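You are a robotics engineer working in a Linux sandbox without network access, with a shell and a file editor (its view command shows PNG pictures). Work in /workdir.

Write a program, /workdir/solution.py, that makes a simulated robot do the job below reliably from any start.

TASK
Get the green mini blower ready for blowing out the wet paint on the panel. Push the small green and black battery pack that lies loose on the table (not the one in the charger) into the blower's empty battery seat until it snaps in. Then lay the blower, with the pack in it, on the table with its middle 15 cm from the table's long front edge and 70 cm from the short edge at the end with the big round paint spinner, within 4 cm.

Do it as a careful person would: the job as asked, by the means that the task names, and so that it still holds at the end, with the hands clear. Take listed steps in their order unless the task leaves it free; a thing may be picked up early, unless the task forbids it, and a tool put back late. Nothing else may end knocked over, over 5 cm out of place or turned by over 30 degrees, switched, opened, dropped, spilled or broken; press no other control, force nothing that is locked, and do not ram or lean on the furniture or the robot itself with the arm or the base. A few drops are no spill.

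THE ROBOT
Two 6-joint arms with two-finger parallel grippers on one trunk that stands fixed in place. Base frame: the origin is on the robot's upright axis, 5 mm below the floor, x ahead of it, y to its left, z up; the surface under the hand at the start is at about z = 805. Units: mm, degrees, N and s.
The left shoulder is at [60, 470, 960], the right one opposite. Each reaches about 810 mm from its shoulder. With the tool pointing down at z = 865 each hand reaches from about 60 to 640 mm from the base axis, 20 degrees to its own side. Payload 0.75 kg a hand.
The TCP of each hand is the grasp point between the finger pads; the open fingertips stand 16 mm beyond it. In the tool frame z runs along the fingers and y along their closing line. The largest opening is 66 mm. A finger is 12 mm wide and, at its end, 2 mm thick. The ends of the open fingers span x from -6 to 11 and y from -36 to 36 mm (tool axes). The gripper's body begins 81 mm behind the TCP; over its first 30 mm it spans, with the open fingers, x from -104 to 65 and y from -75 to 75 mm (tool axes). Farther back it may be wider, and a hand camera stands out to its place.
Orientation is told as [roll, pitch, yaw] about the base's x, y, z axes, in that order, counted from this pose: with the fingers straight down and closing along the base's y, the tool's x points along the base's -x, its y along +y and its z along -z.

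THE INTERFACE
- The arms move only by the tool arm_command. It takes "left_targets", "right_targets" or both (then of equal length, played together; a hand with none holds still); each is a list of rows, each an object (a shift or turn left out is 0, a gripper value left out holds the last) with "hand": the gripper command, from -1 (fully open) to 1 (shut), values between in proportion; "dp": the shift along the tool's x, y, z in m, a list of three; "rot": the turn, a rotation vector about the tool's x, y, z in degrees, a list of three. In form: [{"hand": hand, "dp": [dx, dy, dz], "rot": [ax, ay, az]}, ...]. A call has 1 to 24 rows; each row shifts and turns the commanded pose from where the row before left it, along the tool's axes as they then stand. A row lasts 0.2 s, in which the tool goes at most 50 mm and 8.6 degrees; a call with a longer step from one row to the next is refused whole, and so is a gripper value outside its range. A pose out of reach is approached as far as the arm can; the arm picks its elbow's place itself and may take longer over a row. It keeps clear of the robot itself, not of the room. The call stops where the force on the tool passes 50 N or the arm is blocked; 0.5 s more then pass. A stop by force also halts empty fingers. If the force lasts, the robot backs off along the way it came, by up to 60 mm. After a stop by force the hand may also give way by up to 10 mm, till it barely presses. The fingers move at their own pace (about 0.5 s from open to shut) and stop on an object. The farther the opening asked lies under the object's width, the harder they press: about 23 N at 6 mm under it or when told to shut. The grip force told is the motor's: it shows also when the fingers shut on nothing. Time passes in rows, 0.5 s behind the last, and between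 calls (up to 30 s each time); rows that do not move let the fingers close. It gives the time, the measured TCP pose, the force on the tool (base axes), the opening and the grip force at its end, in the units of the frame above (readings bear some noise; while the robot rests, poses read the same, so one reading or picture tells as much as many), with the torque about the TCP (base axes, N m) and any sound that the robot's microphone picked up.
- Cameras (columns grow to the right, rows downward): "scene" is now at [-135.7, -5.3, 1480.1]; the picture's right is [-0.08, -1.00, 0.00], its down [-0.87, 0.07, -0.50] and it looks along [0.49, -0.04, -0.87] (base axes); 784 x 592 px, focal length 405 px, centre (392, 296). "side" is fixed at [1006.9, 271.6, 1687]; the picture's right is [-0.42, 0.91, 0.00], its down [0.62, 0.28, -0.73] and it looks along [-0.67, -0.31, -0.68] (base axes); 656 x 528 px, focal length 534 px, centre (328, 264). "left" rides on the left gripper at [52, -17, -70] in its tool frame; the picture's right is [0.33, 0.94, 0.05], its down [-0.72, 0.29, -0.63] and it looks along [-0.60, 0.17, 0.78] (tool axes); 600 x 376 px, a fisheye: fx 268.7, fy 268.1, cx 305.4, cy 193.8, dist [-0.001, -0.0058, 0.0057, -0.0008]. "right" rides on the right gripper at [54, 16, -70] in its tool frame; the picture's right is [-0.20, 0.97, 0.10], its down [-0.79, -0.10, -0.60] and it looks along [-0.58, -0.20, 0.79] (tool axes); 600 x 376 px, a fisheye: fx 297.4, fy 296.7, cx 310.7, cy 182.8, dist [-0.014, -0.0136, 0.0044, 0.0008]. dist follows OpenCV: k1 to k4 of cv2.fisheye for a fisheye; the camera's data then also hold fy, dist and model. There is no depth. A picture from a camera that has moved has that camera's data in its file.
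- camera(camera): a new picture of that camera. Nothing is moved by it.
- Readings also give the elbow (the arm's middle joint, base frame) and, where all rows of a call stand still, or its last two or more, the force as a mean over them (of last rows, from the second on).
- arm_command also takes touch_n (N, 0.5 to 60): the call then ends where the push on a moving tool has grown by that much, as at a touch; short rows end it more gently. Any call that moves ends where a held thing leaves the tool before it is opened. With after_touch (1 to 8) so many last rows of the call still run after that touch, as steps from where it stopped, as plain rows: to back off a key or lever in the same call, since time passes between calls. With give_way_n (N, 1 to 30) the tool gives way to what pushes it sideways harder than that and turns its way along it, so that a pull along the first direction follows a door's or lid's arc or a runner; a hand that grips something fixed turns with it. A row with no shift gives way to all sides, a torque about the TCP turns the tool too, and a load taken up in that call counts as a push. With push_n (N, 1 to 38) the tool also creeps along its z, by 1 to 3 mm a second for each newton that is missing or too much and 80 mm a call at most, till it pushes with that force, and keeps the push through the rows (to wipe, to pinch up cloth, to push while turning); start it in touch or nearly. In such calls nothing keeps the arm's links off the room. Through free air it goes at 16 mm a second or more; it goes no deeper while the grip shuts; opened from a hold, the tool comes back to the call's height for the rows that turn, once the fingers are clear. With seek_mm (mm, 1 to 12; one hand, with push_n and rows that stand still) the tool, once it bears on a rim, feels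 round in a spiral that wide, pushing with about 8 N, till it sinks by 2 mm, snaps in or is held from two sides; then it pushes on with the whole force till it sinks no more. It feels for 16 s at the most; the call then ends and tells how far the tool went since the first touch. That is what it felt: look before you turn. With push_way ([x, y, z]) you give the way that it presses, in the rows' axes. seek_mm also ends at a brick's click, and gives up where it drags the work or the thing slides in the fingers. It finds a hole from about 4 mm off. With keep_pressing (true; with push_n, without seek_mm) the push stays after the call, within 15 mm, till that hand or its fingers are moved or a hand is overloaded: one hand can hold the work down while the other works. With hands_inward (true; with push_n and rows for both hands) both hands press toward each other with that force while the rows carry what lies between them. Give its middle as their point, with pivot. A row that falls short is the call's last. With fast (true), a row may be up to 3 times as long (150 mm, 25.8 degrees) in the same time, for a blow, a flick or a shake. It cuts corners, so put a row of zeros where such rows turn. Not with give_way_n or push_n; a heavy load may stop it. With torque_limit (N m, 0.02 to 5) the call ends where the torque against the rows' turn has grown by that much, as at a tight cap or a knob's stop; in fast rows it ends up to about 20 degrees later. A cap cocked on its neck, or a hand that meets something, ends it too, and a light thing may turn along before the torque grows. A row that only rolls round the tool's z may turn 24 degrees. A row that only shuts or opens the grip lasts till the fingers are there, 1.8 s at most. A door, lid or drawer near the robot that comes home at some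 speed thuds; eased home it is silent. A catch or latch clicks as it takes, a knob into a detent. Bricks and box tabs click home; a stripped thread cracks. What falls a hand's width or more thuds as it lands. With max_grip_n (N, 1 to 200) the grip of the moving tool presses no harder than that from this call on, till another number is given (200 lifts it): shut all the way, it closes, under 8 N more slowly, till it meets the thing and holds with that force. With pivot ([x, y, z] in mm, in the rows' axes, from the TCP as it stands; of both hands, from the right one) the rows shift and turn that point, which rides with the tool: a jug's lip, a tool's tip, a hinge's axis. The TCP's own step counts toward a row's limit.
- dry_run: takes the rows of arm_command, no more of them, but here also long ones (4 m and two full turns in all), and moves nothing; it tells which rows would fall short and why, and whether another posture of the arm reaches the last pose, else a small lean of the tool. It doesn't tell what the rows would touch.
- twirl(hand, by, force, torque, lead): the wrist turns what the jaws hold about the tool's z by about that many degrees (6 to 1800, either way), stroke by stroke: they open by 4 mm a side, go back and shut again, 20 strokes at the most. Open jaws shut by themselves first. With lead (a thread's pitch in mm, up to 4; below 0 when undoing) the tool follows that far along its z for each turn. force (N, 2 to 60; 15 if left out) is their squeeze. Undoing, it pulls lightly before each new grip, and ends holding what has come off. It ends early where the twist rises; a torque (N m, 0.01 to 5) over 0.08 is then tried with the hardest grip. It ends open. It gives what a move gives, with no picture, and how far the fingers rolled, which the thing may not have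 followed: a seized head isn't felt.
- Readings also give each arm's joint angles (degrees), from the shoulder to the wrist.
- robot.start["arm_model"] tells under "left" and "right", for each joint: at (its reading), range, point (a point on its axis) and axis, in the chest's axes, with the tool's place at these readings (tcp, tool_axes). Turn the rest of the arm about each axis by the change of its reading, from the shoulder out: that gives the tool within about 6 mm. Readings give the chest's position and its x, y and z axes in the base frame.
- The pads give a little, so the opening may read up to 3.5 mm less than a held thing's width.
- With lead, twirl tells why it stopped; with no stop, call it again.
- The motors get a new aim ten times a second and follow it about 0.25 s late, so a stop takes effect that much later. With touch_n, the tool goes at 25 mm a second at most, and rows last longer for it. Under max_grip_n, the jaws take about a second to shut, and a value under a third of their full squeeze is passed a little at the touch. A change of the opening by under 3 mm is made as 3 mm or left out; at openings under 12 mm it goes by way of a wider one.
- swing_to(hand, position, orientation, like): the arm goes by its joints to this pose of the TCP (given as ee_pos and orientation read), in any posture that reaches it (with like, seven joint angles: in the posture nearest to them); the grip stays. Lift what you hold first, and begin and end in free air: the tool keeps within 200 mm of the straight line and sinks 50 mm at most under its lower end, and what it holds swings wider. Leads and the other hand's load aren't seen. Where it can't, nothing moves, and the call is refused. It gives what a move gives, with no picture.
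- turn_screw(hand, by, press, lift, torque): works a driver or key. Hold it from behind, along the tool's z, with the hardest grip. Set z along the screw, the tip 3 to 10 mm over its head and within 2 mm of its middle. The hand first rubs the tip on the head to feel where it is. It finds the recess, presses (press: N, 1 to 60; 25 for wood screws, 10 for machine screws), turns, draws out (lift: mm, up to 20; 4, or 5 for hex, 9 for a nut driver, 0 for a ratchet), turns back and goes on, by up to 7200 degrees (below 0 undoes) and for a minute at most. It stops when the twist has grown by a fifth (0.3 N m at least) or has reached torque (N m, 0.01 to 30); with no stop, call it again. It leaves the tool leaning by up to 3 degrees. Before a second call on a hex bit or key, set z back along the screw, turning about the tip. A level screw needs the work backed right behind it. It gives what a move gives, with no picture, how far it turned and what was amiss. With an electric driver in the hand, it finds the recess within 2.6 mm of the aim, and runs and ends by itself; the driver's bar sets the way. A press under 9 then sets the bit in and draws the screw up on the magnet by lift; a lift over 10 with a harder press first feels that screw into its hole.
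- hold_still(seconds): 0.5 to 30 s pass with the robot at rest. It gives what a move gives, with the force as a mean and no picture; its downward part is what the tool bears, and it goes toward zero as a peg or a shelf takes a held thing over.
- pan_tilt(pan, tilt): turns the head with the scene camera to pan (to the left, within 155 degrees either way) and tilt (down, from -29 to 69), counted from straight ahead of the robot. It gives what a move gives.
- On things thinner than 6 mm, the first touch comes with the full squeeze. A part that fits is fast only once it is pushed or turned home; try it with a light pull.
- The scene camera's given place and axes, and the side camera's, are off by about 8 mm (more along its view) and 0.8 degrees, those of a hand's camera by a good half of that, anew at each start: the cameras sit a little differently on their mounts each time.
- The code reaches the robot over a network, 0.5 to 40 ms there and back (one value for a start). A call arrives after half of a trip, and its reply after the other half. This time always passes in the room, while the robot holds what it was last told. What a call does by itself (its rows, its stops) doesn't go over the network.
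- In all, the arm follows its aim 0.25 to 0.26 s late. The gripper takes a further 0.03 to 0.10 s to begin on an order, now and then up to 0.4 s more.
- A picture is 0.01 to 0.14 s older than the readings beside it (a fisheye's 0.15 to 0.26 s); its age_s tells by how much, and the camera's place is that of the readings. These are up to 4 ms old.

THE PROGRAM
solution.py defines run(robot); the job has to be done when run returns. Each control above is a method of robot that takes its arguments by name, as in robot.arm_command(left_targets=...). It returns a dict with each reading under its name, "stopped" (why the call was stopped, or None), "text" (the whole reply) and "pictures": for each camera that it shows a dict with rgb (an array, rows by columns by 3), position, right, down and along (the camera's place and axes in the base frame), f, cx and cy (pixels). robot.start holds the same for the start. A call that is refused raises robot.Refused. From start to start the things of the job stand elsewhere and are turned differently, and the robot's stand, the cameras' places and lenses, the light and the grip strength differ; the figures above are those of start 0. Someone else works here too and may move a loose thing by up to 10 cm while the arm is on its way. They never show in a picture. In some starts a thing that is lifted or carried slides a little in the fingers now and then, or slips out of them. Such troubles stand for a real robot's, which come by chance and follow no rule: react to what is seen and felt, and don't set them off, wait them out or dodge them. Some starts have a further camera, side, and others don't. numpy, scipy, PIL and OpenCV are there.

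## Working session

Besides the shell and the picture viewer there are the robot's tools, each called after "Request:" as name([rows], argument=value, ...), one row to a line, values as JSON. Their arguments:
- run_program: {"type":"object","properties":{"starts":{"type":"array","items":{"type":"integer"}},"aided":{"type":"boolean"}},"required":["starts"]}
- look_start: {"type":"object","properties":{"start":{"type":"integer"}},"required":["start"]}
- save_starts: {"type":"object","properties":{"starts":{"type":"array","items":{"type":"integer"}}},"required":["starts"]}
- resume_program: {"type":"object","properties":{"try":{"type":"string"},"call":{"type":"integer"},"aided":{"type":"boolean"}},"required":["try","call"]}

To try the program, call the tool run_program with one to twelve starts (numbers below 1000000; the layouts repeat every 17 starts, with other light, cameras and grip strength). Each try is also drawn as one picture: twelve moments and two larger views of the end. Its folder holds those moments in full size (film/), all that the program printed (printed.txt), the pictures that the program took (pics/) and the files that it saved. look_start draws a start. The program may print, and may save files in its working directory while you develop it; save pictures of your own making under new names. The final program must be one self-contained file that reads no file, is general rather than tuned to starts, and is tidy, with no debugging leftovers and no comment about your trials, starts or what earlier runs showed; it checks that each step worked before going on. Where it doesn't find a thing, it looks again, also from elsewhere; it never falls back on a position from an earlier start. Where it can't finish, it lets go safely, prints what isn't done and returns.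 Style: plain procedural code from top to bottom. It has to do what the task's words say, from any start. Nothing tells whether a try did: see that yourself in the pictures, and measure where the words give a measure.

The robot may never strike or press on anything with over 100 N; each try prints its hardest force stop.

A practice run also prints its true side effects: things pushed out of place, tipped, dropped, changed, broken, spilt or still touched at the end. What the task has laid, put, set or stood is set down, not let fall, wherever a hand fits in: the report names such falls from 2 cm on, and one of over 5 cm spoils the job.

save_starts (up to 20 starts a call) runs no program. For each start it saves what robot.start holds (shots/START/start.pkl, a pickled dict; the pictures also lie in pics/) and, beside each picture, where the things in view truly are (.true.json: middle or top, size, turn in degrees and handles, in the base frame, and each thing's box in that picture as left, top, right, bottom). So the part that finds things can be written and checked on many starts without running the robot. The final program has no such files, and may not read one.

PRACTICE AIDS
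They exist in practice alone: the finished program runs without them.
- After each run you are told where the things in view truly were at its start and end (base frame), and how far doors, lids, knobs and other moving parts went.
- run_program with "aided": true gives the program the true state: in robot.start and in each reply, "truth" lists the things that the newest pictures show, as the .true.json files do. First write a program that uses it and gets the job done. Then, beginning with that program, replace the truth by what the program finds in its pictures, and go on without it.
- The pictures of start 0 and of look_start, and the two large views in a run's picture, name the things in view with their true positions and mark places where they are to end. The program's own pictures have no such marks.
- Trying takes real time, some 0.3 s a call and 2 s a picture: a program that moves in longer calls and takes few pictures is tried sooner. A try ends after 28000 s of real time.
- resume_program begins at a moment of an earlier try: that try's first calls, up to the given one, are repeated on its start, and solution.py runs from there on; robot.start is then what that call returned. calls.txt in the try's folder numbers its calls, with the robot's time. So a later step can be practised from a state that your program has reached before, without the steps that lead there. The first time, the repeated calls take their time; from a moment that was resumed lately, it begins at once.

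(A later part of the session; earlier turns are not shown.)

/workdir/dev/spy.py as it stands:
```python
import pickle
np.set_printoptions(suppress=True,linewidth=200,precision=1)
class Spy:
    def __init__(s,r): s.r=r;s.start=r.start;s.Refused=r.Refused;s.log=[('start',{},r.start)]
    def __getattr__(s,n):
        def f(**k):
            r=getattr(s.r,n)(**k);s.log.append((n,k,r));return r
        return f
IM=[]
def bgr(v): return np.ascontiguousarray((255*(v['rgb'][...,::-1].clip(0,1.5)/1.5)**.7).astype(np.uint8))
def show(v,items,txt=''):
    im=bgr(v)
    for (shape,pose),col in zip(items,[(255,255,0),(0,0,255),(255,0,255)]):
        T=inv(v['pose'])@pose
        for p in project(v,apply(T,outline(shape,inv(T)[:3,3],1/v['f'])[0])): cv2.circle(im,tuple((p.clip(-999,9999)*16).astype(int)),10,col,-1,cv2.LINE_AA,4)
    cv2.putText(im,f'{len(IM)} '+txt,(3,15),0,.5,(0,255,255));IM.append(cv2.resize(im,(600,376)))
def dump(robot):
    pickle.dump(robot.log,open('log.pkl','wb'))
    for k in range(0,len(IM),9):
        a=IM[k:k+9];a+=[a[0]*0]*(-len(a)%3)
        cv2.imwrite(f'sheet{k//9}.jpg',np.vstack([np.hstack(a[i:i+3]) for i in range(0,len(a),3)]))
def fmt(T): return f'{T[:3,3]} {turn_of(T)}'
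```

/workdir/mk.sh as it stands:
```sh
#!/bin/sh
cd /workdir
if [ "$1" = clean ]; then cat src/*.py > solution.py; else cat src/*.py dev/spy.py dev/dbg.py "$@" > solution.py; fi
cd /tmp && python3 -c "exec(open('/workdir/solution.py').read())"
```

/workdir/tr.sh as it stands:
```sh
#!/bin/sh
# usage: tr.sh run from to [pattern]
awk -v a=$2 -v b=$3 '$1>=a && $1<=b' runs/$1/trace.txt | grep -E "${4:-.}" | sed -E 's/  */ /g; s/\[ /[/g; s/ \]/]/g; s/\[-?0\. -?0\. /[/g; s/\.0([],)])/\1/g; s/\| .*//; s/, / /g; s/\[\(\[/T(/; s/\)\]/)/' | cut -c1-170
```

Request:
resume_program(try="012_start14", call=164, aided=true)

```text
start 14: the program ran to its end; ended at 261 s after 26 calls; force stops 0; side effects: none; picture: runs/015_start14/film.png
truly, at the start (base frame, mm): mini blower middle [438.0, 14.0, 822.0], turned -70.0 degrees; pouring table front top [391.0, -92.0, 791.0], turned -86.0 degrees; blower impeller middle [432.0, 44.0, 846.0], turned to 0.0 degrees (shut 0.0, open 360.0); blower switch middle [470.0, 54.0, 845.0], turned to 8.0 degrees (shut 8.0, open -8.0); battery pack middle [426.0, -283.0, 812.0], turned -57.0 degrees; bottle cap middle [640.0, -210.0, 976.0], turned 162.0 degrees; washing-up liquid bottle middle [640.0, -210.0, 888.0], turned 162.0 degrees
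truly, at the end (base frame, mm): mini blower middle [472.0, -152.0, 822.0], turned 19.0 degrees; pouring table front top [391.0, -92.0, 791.0], turned -86.0 degrees; blower impeller middle [442.0, -158.0, 846.0], turned to -0.0 degrees (shut 0.0, open 360.0); battery pack middle [448.0, -201.0, 821.0], turned 19.0 degrees; blower switch middle [433.0, -120.0, 845.0], turned to 8.0 degrees (shut 8.0, open -8.0); washing-up liquid bottle middle [640.0, -210.0, 888.0], turned 162.0 degrees; bottle cap middle [640.0, -210.0, 976.0], turned 162.0 degrees; crimson paint pot middle [649.0, -404.0, 815.0], turned -26.0 degrees; crimson paint lid middle [649.0, -404.0, 796.0], turned -26.0 degrees; thin white paint pot middle [745.0, -395.0, 817.0], turned 44.0 degrees; wet painted panel middle [752.0, -23.0, 808.0], turned -135.0 degrees; thin white paint lid middle [745.0, -395.0, 796.0], turned 44.0 degrees; white paint cup middle [642.0, -560.0, 841.0], turned -86.0 degrees; magenta paint pot middle [809.0, -376.0, 817.0], turned -152.0 degrees; magenta paint lid middle [809.0, -376.0, 796.0], turned -152.0 degrees
truly, parts that move: blower impeller turns from 0 (shut) to 360 (open) degrees: 0 at the start, 0 to 0 on the way, -0 at the end; blower switch turns from 8 (shut) to -8 (open) degrees: 8 at the start, 8 to 8 on the way, 8 at the end
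```

```bash
cd /workdir && ./tr.sh 015_start14 0 100 'seat|SETB|HEARD|gap|stra|homed'; ./mk.sh
```

```text
2 seat 0.93 score 0.020 [-0.2 1.2 2.4] [11.1 -0.5 0.1] top [-0.5 -6.8 1.6] TRUE mid [-1. -4. 0.] tilt 11
2 straighten
6 homed [-0.4 -0.1 -1.] [0.3 0.1 0.3]
9 homed [-0.3 -0.7 0.] [-0.1 -0.2 0.2]
11 homed [-0.1 0.3 0.] [0. 0.1 -0.1]
12 gap 40.8 27.2
14 bear 10 tips-seat [0.4 0.8 34.6] z 846.7 F [-9.6 -6.5 7.8]
24 seat 0.94 score 0.097 [-0.5 -0.5 3.3] [0.2 -0.5 -0.] top [-0.9 -0.6 3.3] TRUE mid [0.] tilt 0
```

```bash
cd /workdir && wc -l src/*.py && cat mk.sh && cat tr.sh && cat src/00_head.py src/10_geometry.py
```

```text
   16 src/00_head.py
   86 src/10_geometry.py
   58 src/20_shapes.py
   47 src/25_models.py
  141 src/30_vision.py
  172 src/40_arms.py
   95 src/45_table.py
  230 src/48_plan.py
  186 src/50_look.py
  246 src/60_steps.py
 1277 total
#!/bin/sh
cd /workdir
if [ "$1" = clean ]; then cat src/*.py > solution.py; else cat src/*.py dev/spy.py dev/dbg.py "$@" > solution.py; fi
cd /tmp && python3 -c "exec(open('/workdir/solution.py').read())"
#!/bin/sh
# usage: tr.sh run from to [pattern]
awk -v a=$2 -v b=$3 '$1>=a && $1<=b' runs/$1/trace.txt | grep -E "${4:-.}" | sed -E 's/  */ /g; s/\[ /[/g; s/ \]/]/g; s/\[-?0\. -?0\. /[/g; s/\.0([],)])/\1/g; s/\| .*//; s/, / /g; s/\[\(\[/T(/; s/\)\]/)/' | cut -c1-170
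"""Snap the loose battery pack into the mini blower, then lay the blower on its place.

Lengths are in mm and angles in degrees; poses are 4 x 4 matrices in the base frame.
"""
from itertools import combinations, product

import cv2
import numpy as np
from numpy.linalg import inv, norm
from scipy.optimize import least_squares
from scipy.spatial import ConvexHull
from scipy.spatial.transform import Rotation

LIGHT, GREEN, DARK, MIXED = range(4)


# ---------------------------------------------------------------- geometry

def turn(vector):
    return Rotation.from_rotvec(vector, degrees=True).as_matrix()


def turn_of(matrix):
    return Rotation.from_matrix(matrix[:3, :3]).as_rotvec(degrees=True)


def frame(place=(0, 0, 0), axes=np.eye(3)):
    result = np.eye(4)
    result[:3, :3], result[:3, 3] = axes, place
    return result


def shift(x=0.0, y=0.0, z=0.0):
    return frame((x, y, z))


def spin(x=0.0, y=0.0, z=0.0):
    return frame(axes=turn([x, y, z]))


def nudge(by):
    return frame(by[:3], turn(by[3:]))


def apply(pose, points):
    return np.asarray(points, float) @ pose[:3, :3].T + pose[:3, 3]


def sweep(poses, points):
    return np.vstack([apply(pose, points) for pose in poses])


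def unit(vectors):
    return vectors / (norm(vectors, axis=-1, keepdims=True) + 1e-12)


def wrap(angle):
    return (angle + 180) % 360 - 180


def heading(vector):
    return np.degrees(np.arctan2(vector[1], vector[0]))


def apart(poses, pose):
    """How far poses are from another along the table."""
    return norm((poses - pose)[..., :2, 3], axis=-1)


def project(view, points):
    """Pixels of points that are given in the camera's axes."""
    off = np.hypot(points[..., 0], points[..., 1]) + 1e-9
    if "dist" in view:
        angle = np.arctan2(off, points[..., 2])
        scale = angle * np.polyval([*view["dist"][::-1], 1], np.minimum(angle, 1.5) ** 2) / off
    else:
        scale = 1 / np.maximum(points[..., 2], 1e-3)
    return (points[..., :2] * scale[..., None] * [view["f"], view.get("fy", view["f"])]
            + [view["cx"] - 0.5, view["cy"] - 0.5])


def sight_lines(view, pixels):
    """Unit vectors through pixels, in the camera's axes."""
    flat = (np.asarray(pixels, float) - [view["cx"] - 0.5, view["cy"] - 0.5]) / [view["f"], view.get("fy", view["f"])]
    off = norm(flat, axis=-1, keepdims=True) + 1e-9
    angle = np.arctan(off)
    if "dist" in view:
        for _ in range(8):
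            angle = off / np.polyval([*view["dist"][::-1], 1], angle ** 2)
    return np.concatenate([np.sin(angle) * flat / off, np.cos(angle)], axis=-1)


def on_level(camera, ways, height):
    """Where sight lines, given in the camera's axes, come down to that height."""
    ways = ways @ camera[:3, :3].T
    return camera[:3, 3] + ways * (height - camera[2, 3]) / np.minimum(ways[..., 2:], -0.01)


def sample(image, pixels):
    return cv2.remap(image, np.asarray(pixels, np.float32), None, cv2.INTER_LINEAR)
```

```bash
cd /workdir && cat src/60_steps.py
```

```text
# ---------------------------------------------------------------- the steps of the job

def off_by(job, hand, pose):
    """How far the fingertips are from where that pose has them."""
    return norm(apply(tool_pose(job, hand), TIPS) - apply(pose, TIPS))


def home_in(job, hand, name, pose, tolerance, tries=5):
    """Bring the tool to a pose that is given in the thing's axes, looking at the thing after every move."""
    for _ in range(tries):
        move(job, hand, job[name] @ pose)
        track(job, hand, look(job, hand), name)
        if off_by(job, hand, job[name] @ pose) < tolerance:
            return
    if off_by(job, hand, job[name] @ pose) > 2 * tolerance:
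        raise Setback(f"the {hand} hand does not come to rest at the {name}")


def approach(job, plan):
    """Bring the fingers, opened for the planned grip, to just short of it."""
    name, hand, grip = plan["name"], plan["hand"], plan["grip"]
    travel(job, hand, job[name] @ grip["pose"] @ shift(z=-85))
    track(job, hand, look(job, hand), name)
    home_in(job, hand, name, grip["pose"] @ shift(z=-38), 5)
    if apart(job[name], plan["route"][0]) > 25:
        raise Setback(f"the {name} has been moved")
    set_fingers(job, hand, grip["opening"])
    home_in(job, hand, name, grip["pose"] @ shift(z=-15), 2)


def take(job, plan):
    name, hand, grip = plan["name"], plan["hand"], plan["grip"]
    approach(job, plan)
    home_in(job, hand, name, grip["pose"], 2.2, tries=2)
    set_fingers(job, hand, 0)
    if abs(finger_gap(job, hand) - grip["width"]) > 5:
        raise Setback(f"the fingers missed the {name}")
    job["held"] = dict(name=name, hand=hand, pose=inv(tool_pose(job, hand)) @ job[name], grip=grip, way_back=[])


def held_pose(job):
    return tool_pose(job, job["held"]["hand"]) @ job["held"]["pose"]


def check_hold(job):
    """See how the held thing sits in the fingers now, unless they hide it; gives the view."""
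    held = job["held"]
    view = look(job, held["hand"])
    for drop in (0, 5, 10, 15):
        start = shift(z=-drop) @ held_pose(job)
        job[held["name"]] = start
        pose, share = fit(view, SHAPES[held["name"]], start, (3, 3, 4, 4, 4, 2),
                          pivot=apply(inv(held["pose"]), TIPS), beside=neighbour(job, held["name"]))
        if share > 0.6:
            held["pose"] = inv(tool_pose(job, held["hand"])) @ pose
            return view
    if held["name"] == "pack" or abs(finger_gap(job, held["hand"]) - held["grip"]["width"]) > 5:
        raise Setback(f"the {held['name']} has shifted in the fingers")
    return view


def bring(job, *poses, pace=10):
    """Move the held thing through these poses and see that it is still held; gives the view."""
    move(job, job["held"]["hand"], *(np.array(poses) @ inv(job["held"]["pose"])), pace=pace)
    return check_hold(job)


def carry(job, plan):
    """Take the thing, lift it a little and bring it over the end of its route; gives that end."""
    take(job, plan)
    route = frame(job[plan["name"]][:3, 3] - plan["route"][0][:3, 3]) @ plan["route"]
    for stage in [route[1:2], *np.array_split(route[2:-1], (len(route) + 1) // 4)]:
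        bring(job, *stage)
    return route[-1]


def let_go(job):
    hand, opening = job["held"]["hand"], job["held"]["grip"]["opening"]
    ease(job, hand)
    job["held"] = None
    set_fingers(job, hand, opening)
    move(job, hand, tool_pose(job, hand) @ shift(z=-38), pace=8)
    set_fingers(job, hand, 66)


def relocate(job, plan):
    """Carry a thing to the planned place and set it down there."""
    goal = carry(job, plan)
    if not sink(job, plan["hand"], shift(z=-25) @ goal @ inv(job["held"]["pose"]), 4):
        raise Setback(f"the {plan['name']} does not meet the table")
    let_go(job)


def push_home(job, hand, pose):
    """Push down over the pose, harder and harder, until the pack is heard to snap in."""
    for force in range(10, 55, 4):
        bear_down(job, hand, pose, force)
        if job["snapped"] or norm(job["reply"][hand + "_ft_force"]) > 41:
            break
    call(job, "hold_still", seconds=0.5)


def put_pack_in(job, plan):
    """Bring the pack over the seat, lower it in and push it home."""
    hand = plan["hand"]
    carry(job, plan)
    held = job["held"]
    if apply(inv(held["pose"]), TIPS)[2] > PACK_HEIGHT - 10:
        raise Setback("the pack has slid too far down to be pushed in")
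    bring(job, job["blower"] @ PORCH @ shift(z=SEAT[2, 3] + SEAT_DEPTH + 8))
    held["way_back"] = [tool_pose(job, hand)]
    for out, above, tolerance in [(8, 8, 5), (1.5, 3.5, 1.2)]:
        over = SEAT @ shift(0, -out, SEAT_DEPTH + above)
        for _ in range(6):
            view = bring(job, job["blower"] @ over, pace=6)
            hide(view, PACK, held_pose(job))
            track(job, hand, view, "blower")
            if apart(job["blower"] @ over, held_pose(job)) < tolerance:
                break
    seat = job["blower"] @ SEAT
    for offset in [(0, -1.5, SEAT_DEPTH - 4), (0, 0, SEAT_DEPTH - 9), (0, 0, -3)]:
        if sink(job, hand, seat @ frame(offset) @ inv(held["pose"]), 9):
            break
    if (inv(seat) @ held_pose(job))[2, 3] > SEAT_DEPTH - 4:
        raise Setback("the pack caught on the seat's rim")
    held["way_back"] = []
    push_home(job, hand, seat @ inv(held["pose"]))
    let_go(job)


def top_offset(job):
    """How far the top of the pack in the seat is from where it belongs, in the blower's axes."""
    return apply(job["in seat"], (0, 0, PACK_HEIGHT)) - apply(SEAT, (0, 0, PACK_HEIGHT))


def press_on_top(job, plan):
    """Push the pack home with the fingertips on its top."""
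    hand = plan["hand"]
    approach(job, plan)
    set_fingers(job, hand, 14)
    sink(job, hand, shift(z=-12) @ job["blower"] @ plan["grip"]["pose"], 4)
    push_home(job, hand, job["blower"] @ plan["grip"]["pose"])
    ease(job, hand)
    move(job, hand, tool_pose(job, hand) @ shift(z=-25), pace=8)


def straighten(job, plan):
    """Take the pack where it stands in the seat, set it upright in the middle and push it home."""
    take(job, plan)
    home = job["blower"] @ SEAT @ inv(job["in seat"]) @ plan["grip"]["pose"]
    move(job, plan["hand"], shift(z=job["in seat"][2, 3] - SEAT[2, 3]) @ home, pace=6)
    push_home(job, plan["hand"], home)
    let_go(job)


def mend_seating(job):
    """A pack that sits high or askew in the seat is pressed on its top and taken anew, by turns."""
    job["pressed"] = norm(top_offset(job)[:2]) < 3.5 if job["snapped"] else not job["pressed"]
    on_top = frame(top_offset(job)) @ SEAT @ shift(z=PACK_HEIGHT - SEAT_DEPTH - 1.5)
    plan = plan_at_seat(job, on_top if job["pressed"] else job["in seat"] @ shift(z=4))
    if plan is NO_PLAN:
        relocate(job, first_plan(job, plan_seat_in_reach))
    elif job["pressed"]:
        press_on_top(job, plan)
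    else:
        straighten(job, plan)


def recover(job):
    """After a setback: set down what is held, open the hands and lift them clear."""
    held = job["held"]
    if held and finger_gap(job, held["hand"]) > 8:
        here = tool_pose(job, held["hand"])
        for pose in held.pop("way_back", []):
            move(job, held["hand"], shift(z=pose[2, 3] - here[2, 3]) @ here, pose)
        sink(job, held["hand"], shift(z=-70) @ tool_pose(job, held["hand"]), 4)
        let_go(job)
    job["held"] = None
    for hand in HANDS:
        if tool_pose(job, hand)[2, 3] < job["height"] + 110:
            ease(job, hand)
            set_fingers(job, hand, min(finger_gap(job, hand) + 6, 66))
            move(job, hand, tool_pose(job, hand) @ shift(z=-50), pace=8)
        if finger_gap(job, hand) < 64:
            set_fingers(job, hand, 66)


def miss_at_goal(job):
    job["table"] = table_corner(job["head views"], job["height"])
    return apart(job["blower"] @ BLOWER_MIDDLE, job["table"] @ GOAL)


def next_step(job):
    """Look how things stand and do what is due; tells whether the job is done."""
    for hand in HANDS:
        if "mount" not in job[hand]:
            find_camera(job, hand)
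    if "table" not in job:
        find_table(job)
    if not search_with_head(job, "blower"):
        raise Setback("the blower is not to be seen")
    by_head, miss = job["blower"], miss_at_goal(job)
    inspect_blower(job)
    if job["in seat"] is None:
        inspect_pack(job)
        job["snapped"] = False
        plan = plan_seating(job, job["blower"])
        if plan is NO_PLAN:
            relocate(job, first_plan(job, plan_blower_to_pack, plan_standing_pack, plan_making_room))
        else:
            inspect_blower(job, [plan["hand"]])
            put_pack_in(job, plan)
    elif not job["snapped"] or norm(top_offset(job)) > 4.5:
        mend_seating(job)
    elif miss > 20:
        job["blower"] = by_head
        relocate(job, first_plan(job, plan_laying))
    else:
        return True
    return False


def run(robot):
    job = {"robot": robot, "reply": robot.start, "height": 805.0, "snapped": False, "in seat": None, "held": None,
           "pressed": False, "setbacks": []}
    for hand in HANDS:
        job[hand] = dict(lag=USUAL_LAG, way=np.full(6, 0.5), skew=np.eye(3),
                         aim=joints_for(hand, read_pose(robot.start, hand)))
    done = False
    for rounds_left in range(24, -3, -1):
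        try:
            recover(job)
            if done or rounds_left <= 0:
                for hand in HANDS:
                    park(job, hand)
                break
            done = next_step(job)
        except (Setback, robot.Refused) as trouble:
            print("Setback:", trouble)
            job["setbacks"].append(str(trouble))
    if done:
        print("The pack is snapped in and the blower lies on its place.")
    elif job["snapped"]:
        print("Not done: the pack has snapped in, but the blower is not known to lie on its place.")
    else:
        print("Not done: the pack is not snapped in, and the blower has not been laid on its place.")
```

```bash
cd /workdir && cat src/50_look.py src/40_arms.py
```

```text
# ---------------------------------------------------------------- finding the blower and the pack

def look(job, hand):
    view = prepare(call(job, "camera", camera=hand)["pictures"][hand])
    view["pose"] = tool_pose(job, hand) @ job[hand]["mount"]
    hide(view, fingers(finger_gap(job, hand)), tool_pose(job, hand))
    return view


def find_camera(job, hand):
    """Find where the hand's camera truly sits on the tool, from how it sees the fingers."""
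    for twist in (30, -60, 30):
        view = prepare(call(job, "camera", camera=hand)["pictures"][hand])
        tool = read_pose(job["reply"], hand)
        eye = apply(inv(tool), view["pose"][:3, 3])
        fits = [fit(view, fingers(finger_gap(job, hand)), tool @ frame(offset), (8, 8, 8, 0.25, 0.25, 0.25),
                    (30, 24, 16, 10, 6, 4, 2.5, 2), eye) for offset in box((0, -7, 7), (0, -7, 7), [0])]
        pose, share = best_of(fits)
        if share > 0.75:
            job[hand]["mount"] = inv(pose) @ view["pose"]
            return
        follow(job, hand, [shift(420, SHOULDERS[hand][1] * 0.55, job["height"] + 240) @ spin(z=twist) @ spin(y=180)], 30)
    raise Setback(f"the {hand} camera does not show the fingers clearly")


def best_of(fits):
    return max(fits, key=lambda found: found[1], default=(None, 0.0))


def in_work_area(job, place):
    """Whether a place is on the front part of the table; the charger and the paints stand behind that."""
    depth, along, _ = apply(inv(job["table"]), place)
    return -20 < depth < 360 and -1550 < along < -350


def search(job, view, name, doubt):
    """Look for the thing at the green patches of the view, lying and turned in every way."""
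    least = 1200 if name == "blower" else 60
    spots = [place for place, area in green_spots(view, job["height"] + 35) if area > least and in_work_area(job, place)]
    tries = [slide(view, SHAPES[name], shift(x, y, job["height"]) @ spin(z=angle) @ rest, 35)
             for (x, y, _), rest, angle in product(spots[:3], RESTS[name], np.arange(0, 360, 14.4))]
    fits = []
    for pose, match in sorted(tries, key=lambda found: -found[1])[:6]:
        pose, share = fit(view, SHAPES[name], slide(view, SHAPES[name], pose, 10)[0], doubt)
        fits.append((pose, np.sqrt(share * slide(view, SHAPES[name], pose, 6)[1])))
    return best_of(fits)


def search_with_head(job, name):
    """Find the thing roughly, with the arms out of the way; tells whether it was seen."""
    for hand in HANDS:
        park(job, hand)
    for pan, tilt in [(-5, 52), (-40, 50), (30, 50)]:
        view = head_view(job, pan, tilt)
        if name == "pack":
            hide(view, BLOWER, slide(view, BLOWER, job["blower"], 30)[0])
        pose, score = search(job, view, name, (10, 10, 0.1, 0.1, 0.1, 8))
        if score > (0.5 if name == "blower" else 0.3):
            job[name] = pose
            return True
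    return False


def level(job, hand, view, pose):
    """Blame the tilt seen in a thing that rests on the table on the hand's readings; gives its pose anew."""
    up = max(np.vstack([pose[:3, :3].T, -pose[:3, :3].T]), key=lambda axis: axis[2])
    skew = turn(np.degrees(np.cross(up, [0, 0, 1]))) @ job[hand]["skew"]
    if norm(turn_of(skew)) > 10:
        job[hand]["skew"] = np.eye(3)
        raise Setback("a thing does not rest level")
    before, job[hand]["skew"] = tool_pose(job, hand), skew
    change = tool_pose(job, hand) @ inv(before)
    view["pose"] = change @ view["pose"]
    return change @ pose


def neighbour(job, name):
    """The parts of the other thing, where it is known to be."""
    if name == "pack":
        return placed(BLOWER, job["blower"])
    return placed(PACK, job["blower"] @ job["in seat"]) if job["in seat"] is not None else []


def track(job, hand, view, name):
    """Find a thing again that should be about where it was last seen."""
    shape, beside = SHAPES[name], neighbour(job, name)
    pose, share = fit(view, shape, job[name], (5, 5, 5, 1.2, 1.2, 3), beside=beside)
    if share < 0.8:
        starts = [slide(view, shape, shift(z=rise) @ job[name], 25)[0] for rise in (0, -8, 8)]
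        pose, share = best_of([(pose, share)] + [fit(view, shape, start, (8, 8, 8, 2, 2, 6), beside=beside) for start in starts])
    if share < 0.5:
        raise Setback(f"the {name} is no longer where it was")
    job[name] = level(job, hand, view, pose)


def go_and_look(job, place, side, hands=HANDS):
    """Bring a hand's camera to look at the place aslant, best from the side with that heading; gives the hand."""
    target = (*place[:2], job["height"] + 40)
    tools = np.array([grip_at(target, angle, lean) @ shift(aside, 0, -80)
                      for angle, lean, aside in product(range(0, 360, 15), (0, 10, -15, 25, -30, 40), (0, 25))])
    choices = []
    for hand in hands:
        eyes = unit((tools @ job[hand]["mount"])[:, :3, 3] - target)
        costs = (strain(hand, tools) + crowding(job, tools, BODY_POINTS)
                 + abs(np.degrees(np.arccos(eyes[:, 2])) - 34) / 6 + abs(wrap(heading(eyes.T) - side)) / 50)
        choices.append((costs.min(), hand, costs.argmin()))
    cost, hand, best = min(choices)
    if cost == np.inf:
        raise Setback("a thing lies out of reach")
    travel(job, hand, tools[best])
    return hand


def inspect_blower(job, hands=HANDS):
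    """Look at the blower from near by, and at whether a pack stands in its seat."""
    side = heading(-job["blower"][:3, 1]) + 25 * variation(job)
    hand = go_and_look(job, apply(job["blower"], (0, -30, 0)), side, hands)
    view = look(job, hand)
    pose, score = search(job, view, "blower", (10, 10, 12, 3, 3, 8))
    if score < 0.55:
        raise Setback("the blower is no longer where it was")
    job["blower"] = level(job, hand, view, pose)
    check_seat(job, view)
    track(job, hand, view, "blower")
    job["height"] = job["blower"][2, 3]


def shades_shown(view, points):
    """The shades that the picture has at these points; mixed where they are hidden."""
    pixels = project(view, apply(inv(view["pose"]), points))[None]
    green, dark, free = [sample(np.float32(layer), pixels)[0] > 0.5
                         for layer in (greens(view), view["bright"] < 0.45, view["free"])]
    return np.select([~free, green, dark], [MIXED, GREEN, DARK], LIGHT)


def check_seat(job, view):
    """Note how the pack stands in the seat, in the blower's axes, if the picture is better explained with it."""
    blower, eye = placed(BLOWER, job["blower"]), view["pose"][:3, 3]
    points = apply(job["blower"] @ SEAT, np.random.default_rng(0).uniform((-25, -25, 0), (25, 12, 62), (4000, 3)))
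    shown = shades_shown(view, points)
    wrong_if_empty = np.mean(shown != shades_seen(blower, eye, points))
    found = []
    for rise, tilt in product((0, 8, 16), (0, 12, 24, -8)):
        start = job["blower"] @ SEAT @ shift(0, min(tilt, 0) / 3, rise) @ spin(x=tilt)
        pose, share = fit(view, PACK, start, (1, 1.5, 4, 4, 2, 1), (8, 6, 4, 2.5, 2), (0, 0, 10), blower)
        gain = wrong_if_empty - np.mean(shown != shades_seen(blower + placed(PACK, pose), eye, points))
        found.append((pose, gain * share * (share > 0.3)))
    pose, score = best_of(found)
    job["in seat"] = inv(job["blower"]) @ pose if score > 0.01 else None


def inspect_pack(job):
    """Find the loose pack from near by: where the head sees it, or else all round the blower."""
    stations = [(job["blower"][:3, 3] + turn([0, 0, angle]) @ [50, 0, 0], angle) for angle in (0, -90, 90, 180)]
    if search_with_head(job, "pack"):
        away = heading(job["pack"][:3, 3] - job["blower"][:3, 3])
        stations = [(job["pack"][:3, 3], away + angle) for angle in (0, 70, -70)] + stations
    for place, side in stations:
        hand = go_and_look(job, place, side)
        view = look(job, hand)
        blower, score = search(job, view, "blower", (10, 10, 8, 2, 2, 8))
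        if score > 0.6 and norm(blower[:3, 3] - place) < 150:
            blower = job["blower"] = level(job, hand, view, blower)
        hide(view, BLOWER, blower if score > 0.6 else job["blower"])
        pose, score = search(job, view, "pack", (10, 10, 6, 2, 2, 8))
        if score > 0.55 and apart(pose, job["blower"] @ SEAT) > 17:
            job["pack"] = level(job, hand, view, pose)
            if job["pack"][2, 2] < 0.9 or find_plus_sign(job, view):
                return
    raise Setback("the loose pack is not to be seen")


def find_plus_sign(job, view):
    """Turn the standing pack's pose so that x points to the white plus sign; tells whether that was clear."""
    marks = []
    for end in (1, -1):
        points = apply(job["pack"], grid(end * np.arange(11, 17.6, 0.5), np.arange(-4.5, 4.6, 0.5), 41.8))
        pixels = project(view, apply(inv(view["pose"]), points))
        colour = sample(view["rgb"], pixels)
        paleness = colour[..., 2] / (colour[..., 1] + 0.02)
        marks.append((np.percentile(paleness, 92) - np.percentile(paleness, 30)) * (sample(view["free"], pixels).mean() > 0.8))
    if marks[1] > marks[0]:
        job["pack"] = job["pack"] @ spin(z=180)
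    return max(marks) > 2 * min(marks) + 0.05


# ---------------------------------------------------------------- moving the arms

HANDS = ("left", "right")
SHOULDERS = {"left": (60, 470, 960), "right": (60, -470, 960)}
UPPER_ARM, FOREARM, WRIST = 305.8, 300.0, 199.7
REACH = 574  # from shoulder to wrist; a straighter arm reads its own friction as a large force
STIFFNESS = 5800  # of shoulder and elbow, in N mm a degree
PARKED = {"left": shift(200, 440, 1190) @ spin(y=180), "right": shift(200, -440, 1190) @ spin(y=180)}
# How far a joint's aim is ahead of the joint after it has turned backward and forward; refined while moving.
USUAL_LAG = np.array([(-0.1, -1.7, -0.35, -0.2, -0.4, -0.2), (0.18, 0.42, 0.45, 0.15, 0.2, 0.2)])


class Setback(Exception):
    """A step did not go as planned."""


def tool_at(hand, joints):
    base, shoulder, elbow, roll, bend, twist = joints
    return (frame(SHOULDERS[hand]) @ spin(z=base) @ spin(y=shoulder) @ shift(z=UPPER_ARM) @ spin(y=elbow)
            @ shift(z=FOREARM) @ spin(z=roll) @ spin(y=bend) @ spin(z=twist) @ shift(z=WRIST))


def joints_for(hand, poses, reach=UPPER_ARM + FOREARM - 1):
    """The joint angles, with the elbow up, for one pose or many; the wrist stays within that reach."""
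    poses = np.array(poses)
    wrist = poses[..., :3, 3] - WRIST * poses[..., :3, 2] - SHOULDERS[hand]
    span = np.clip(norm(wrist, axis=-1), 50, reach)
    base = np.arctan2(wrist[..., 1], wrist[..., 0])
    elbow = np.arccos((span ** 2 - UPPER_ARM ** 2 - FOREARM ** 2) / (2 * UPPER_ARM * FOREARM))
    shoulder = (np.arccos(unit(wrist)[..., 2])
                - np.arccos((span ** 2 + UPPER_ARM ** 2 - FOREARM ** 2) / (2 * UPPER_ARM * span)))
    forearm = Rotation.from_euler("ZY", np.transpose([base, shoulder + elbow]))
    rest = (forearm.inv() * Rotation.from_matrix(poses[..., :3, :3])).as_euler("ZYZ")
    return np.degrees(np.hstack([np.transpose([base, shoulder, elbow]), rest]))


def read_pose(reply, hand):
    axes = Rotation.from_euler("xyz", reply[hand + "_orientation"], degrees=True).as_matrix()
    return frame(reply[hand + "_ee_pos"], axes) @ spin(y=180)


def skewed(pose, skew):
    return frame(pose[:3, 3], skew @ pose[:3, :3])


def tool_pose(job, hand):
    """The tool's pose as read, with the tilt error that its camera has shown taken out."""
    return skewed(read_pose(job["reply"], hand), job[hand]["skew"])


def finger_gap(job, hand):
    return job["reply"][hand + "_finger_gap"]


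def line(first, last, spacing=10):
    """Poses on the straight way from one pose to another, the first left out."""
    way, bend = last[:3, 3] - first[:3, 3], turn_of(last @ inv(first))
    count = int(max(norm(way), 2 * norm(bend)) / spacing) + 1
    return [frame(first[:3, 3] + way * k / count, turn(bend * k / count) @ first[:3, :3]) for k in range(1, count + 1)]


def lag_of(arm):
    return arm["lag"][0] * (1 - arm["way"]) + arm["lag"][1] * arm["way"]


def call(job, control, **arguments):
    """Use one of the robot's controls, and keep its readings and what it heard."""
    reply = getattr(job["robot"], control)(**arguments)
    if "left_ee_pos" in reply:
        job["reply"] = reply
    heard = str(reply.get("heard", ""))
    if "snap" in heard or "pop" in heard:
        job["snapped"] = heard.rfind("snap") > heard.rfind("pop")
    return reply


def play(job, hand, rows):
    for first in range(0, len(rows), 24):
        stopped = call(job, "arm_command", **{hand + "_targets": rows[first:first + 24]})["stopped"]
        if stopped:
            job[hand]["aim"] = joints_for(hand, read_pose(job["reply"], hand))
            raise Setback(stopped)


def rows_to(job, hand, aim, pace):
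    """Rows that bring the joints' aim to these angles, by pace mm a row at most."""
    start, job[hand]["aim"] = job[hand]["aim"], aim
    for count in range(1 + int(abs(aim - start).max() / 8), 400):
        poses = [tool_at(hand, joints) for joints in np.linspace(start, aim, count + 1)]
        steps = [inv(a) @ b for a, b in zip(poses, poses[1:])]
        if all(norm(step[:3, 3]) < pace and norm(turn_of(step)) < 8.4 for step in steps):
            break
    return [{"dp": (step[:3, 3] / 1000).tolist(), "rot": turn_of(step).tolist()} for step in steps]


def joints_to_read(job, hand, poses):
    """The joint readings at which the tool truly has these poses."""
    return joints_for(hand, [skewed(pose, job[hand]["skew"].T) for pose in poses], REACH + 6)


def rows_through(job, hand, poses, pace):
    """Rows that lead through the poses; a joint that turns back has its slack taken up first."""
    arm, rows = job[hand], []
    last = joints_for(hand, read_pose(job["reply"], hand))
    for joints in joints_to_read(job, hand, poses):
        before = lag_of(arm)
        arm["way"] = np.clip(arm["way"] + (joints - last) / 0.1, 0, 1)
        if abs(lag_of(arm) - before).max() > 0.6:
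            rows += rows_to(job, hand, arm["aim"] + lag_of(arm) - before, 30)
        rows += rows_to(job, hand, joints + lag_of(arm), pace)
        last = joints
    return rows


def follow(job, hand, poses, pace):
    play(job, hand, rows_through(job, hand, poses, pace) + [{}, {}])


def move(job, hand, *poses, pace=10):
    """Move straight from pose to pose in free air, and learn from where the arm comes to rest."""
    arm, corners = job[hand], [tool_pose(job, hand), *poses]
    follow(job, hand, [pose for a, b in zip(corners, poses) for pose in line(a, b, 0.85 * pace)], pace)
    surprise = wrap(arm["aim"] - joints_for(hand, read_pose(job["reply"], hand)) - lag_of(arm))
    arm["lag"] = np.clip(arm["lag"] + 0.6 * surprise * [1 - arm["way"], arm["way"]], USUAL_LAG - 1.2, USUAL_LAG + 1.2)


def sink(job, hand, pose, firmness):
    """Go down toward the pose step by step, till the tool is held back by that many mm; tells whether it was."""
    for step in line(tool_pose(job, hand), pose, 2.5):
        play(job, hand, rows_through(job, hand, [step], 5))
        if tool_pose(job, hand)[2, 3] - step[2, 3] > firmness:
            return True
    return False


def bear_down(job, hand, pose, force):
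    """Press down over the pose with about that many newtons, loading the joints so that the tool does not slide."""
    joints = joints_to_read(job, hand, [shift(z=tool_pose(job, hand)[2, 3] - pose[2, 3]) @ pose])[0]
    lever = FOREARM * np.sin(np.radians(joints[1] + joints[2]))
    levers = np.array([0, lever + UPPER_ARM * np.sin(np.radians(joints[1])), lever, 0, 0, 0])
    play(job, hand, rows_to(job, hand, joints + lag_of(job[hand]) + force * levers / STIFFNESS, 3))


def ease(job, hand):
    """Stop pressing, without moving."""
    play(job, hand, rows_through(job, hand, [tool_pose(job, hand)], 8))


def set_fingers(job, hand, gap):
    play(job, hand, [{"hand": 1 - gap / 33}, {}, {}])


def raised(job, pose):
    return shift(z=max(job["height"] + 150 - pose[2, 3], 0)) @ pose


def travel(job, hand, pose):
    """Go up, over and down to the pose, with the other hand parked."""
    for other in HANDS:
        if other != hand:
            park(job, other)
    here, above = tool_pose(job, hand), raised(job, pose)
    job[hand]["lag"] = (job[hand]["lag"] + USUAL_LAG) / 2
    follow(job, hand, [*line(here, raised(job, here), 17), above, *line(above, pose, 15)], 35)


def park(job, hand):
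    here = tool_pose(job, hand)
    if norm(here[:3, 3] - PARKED[hand][:3, 3]) > 60:
        follow(job, hand, [*line(here, shift(z=40) @ raised(job, here), 17), PARKED[hand]], 35)
```

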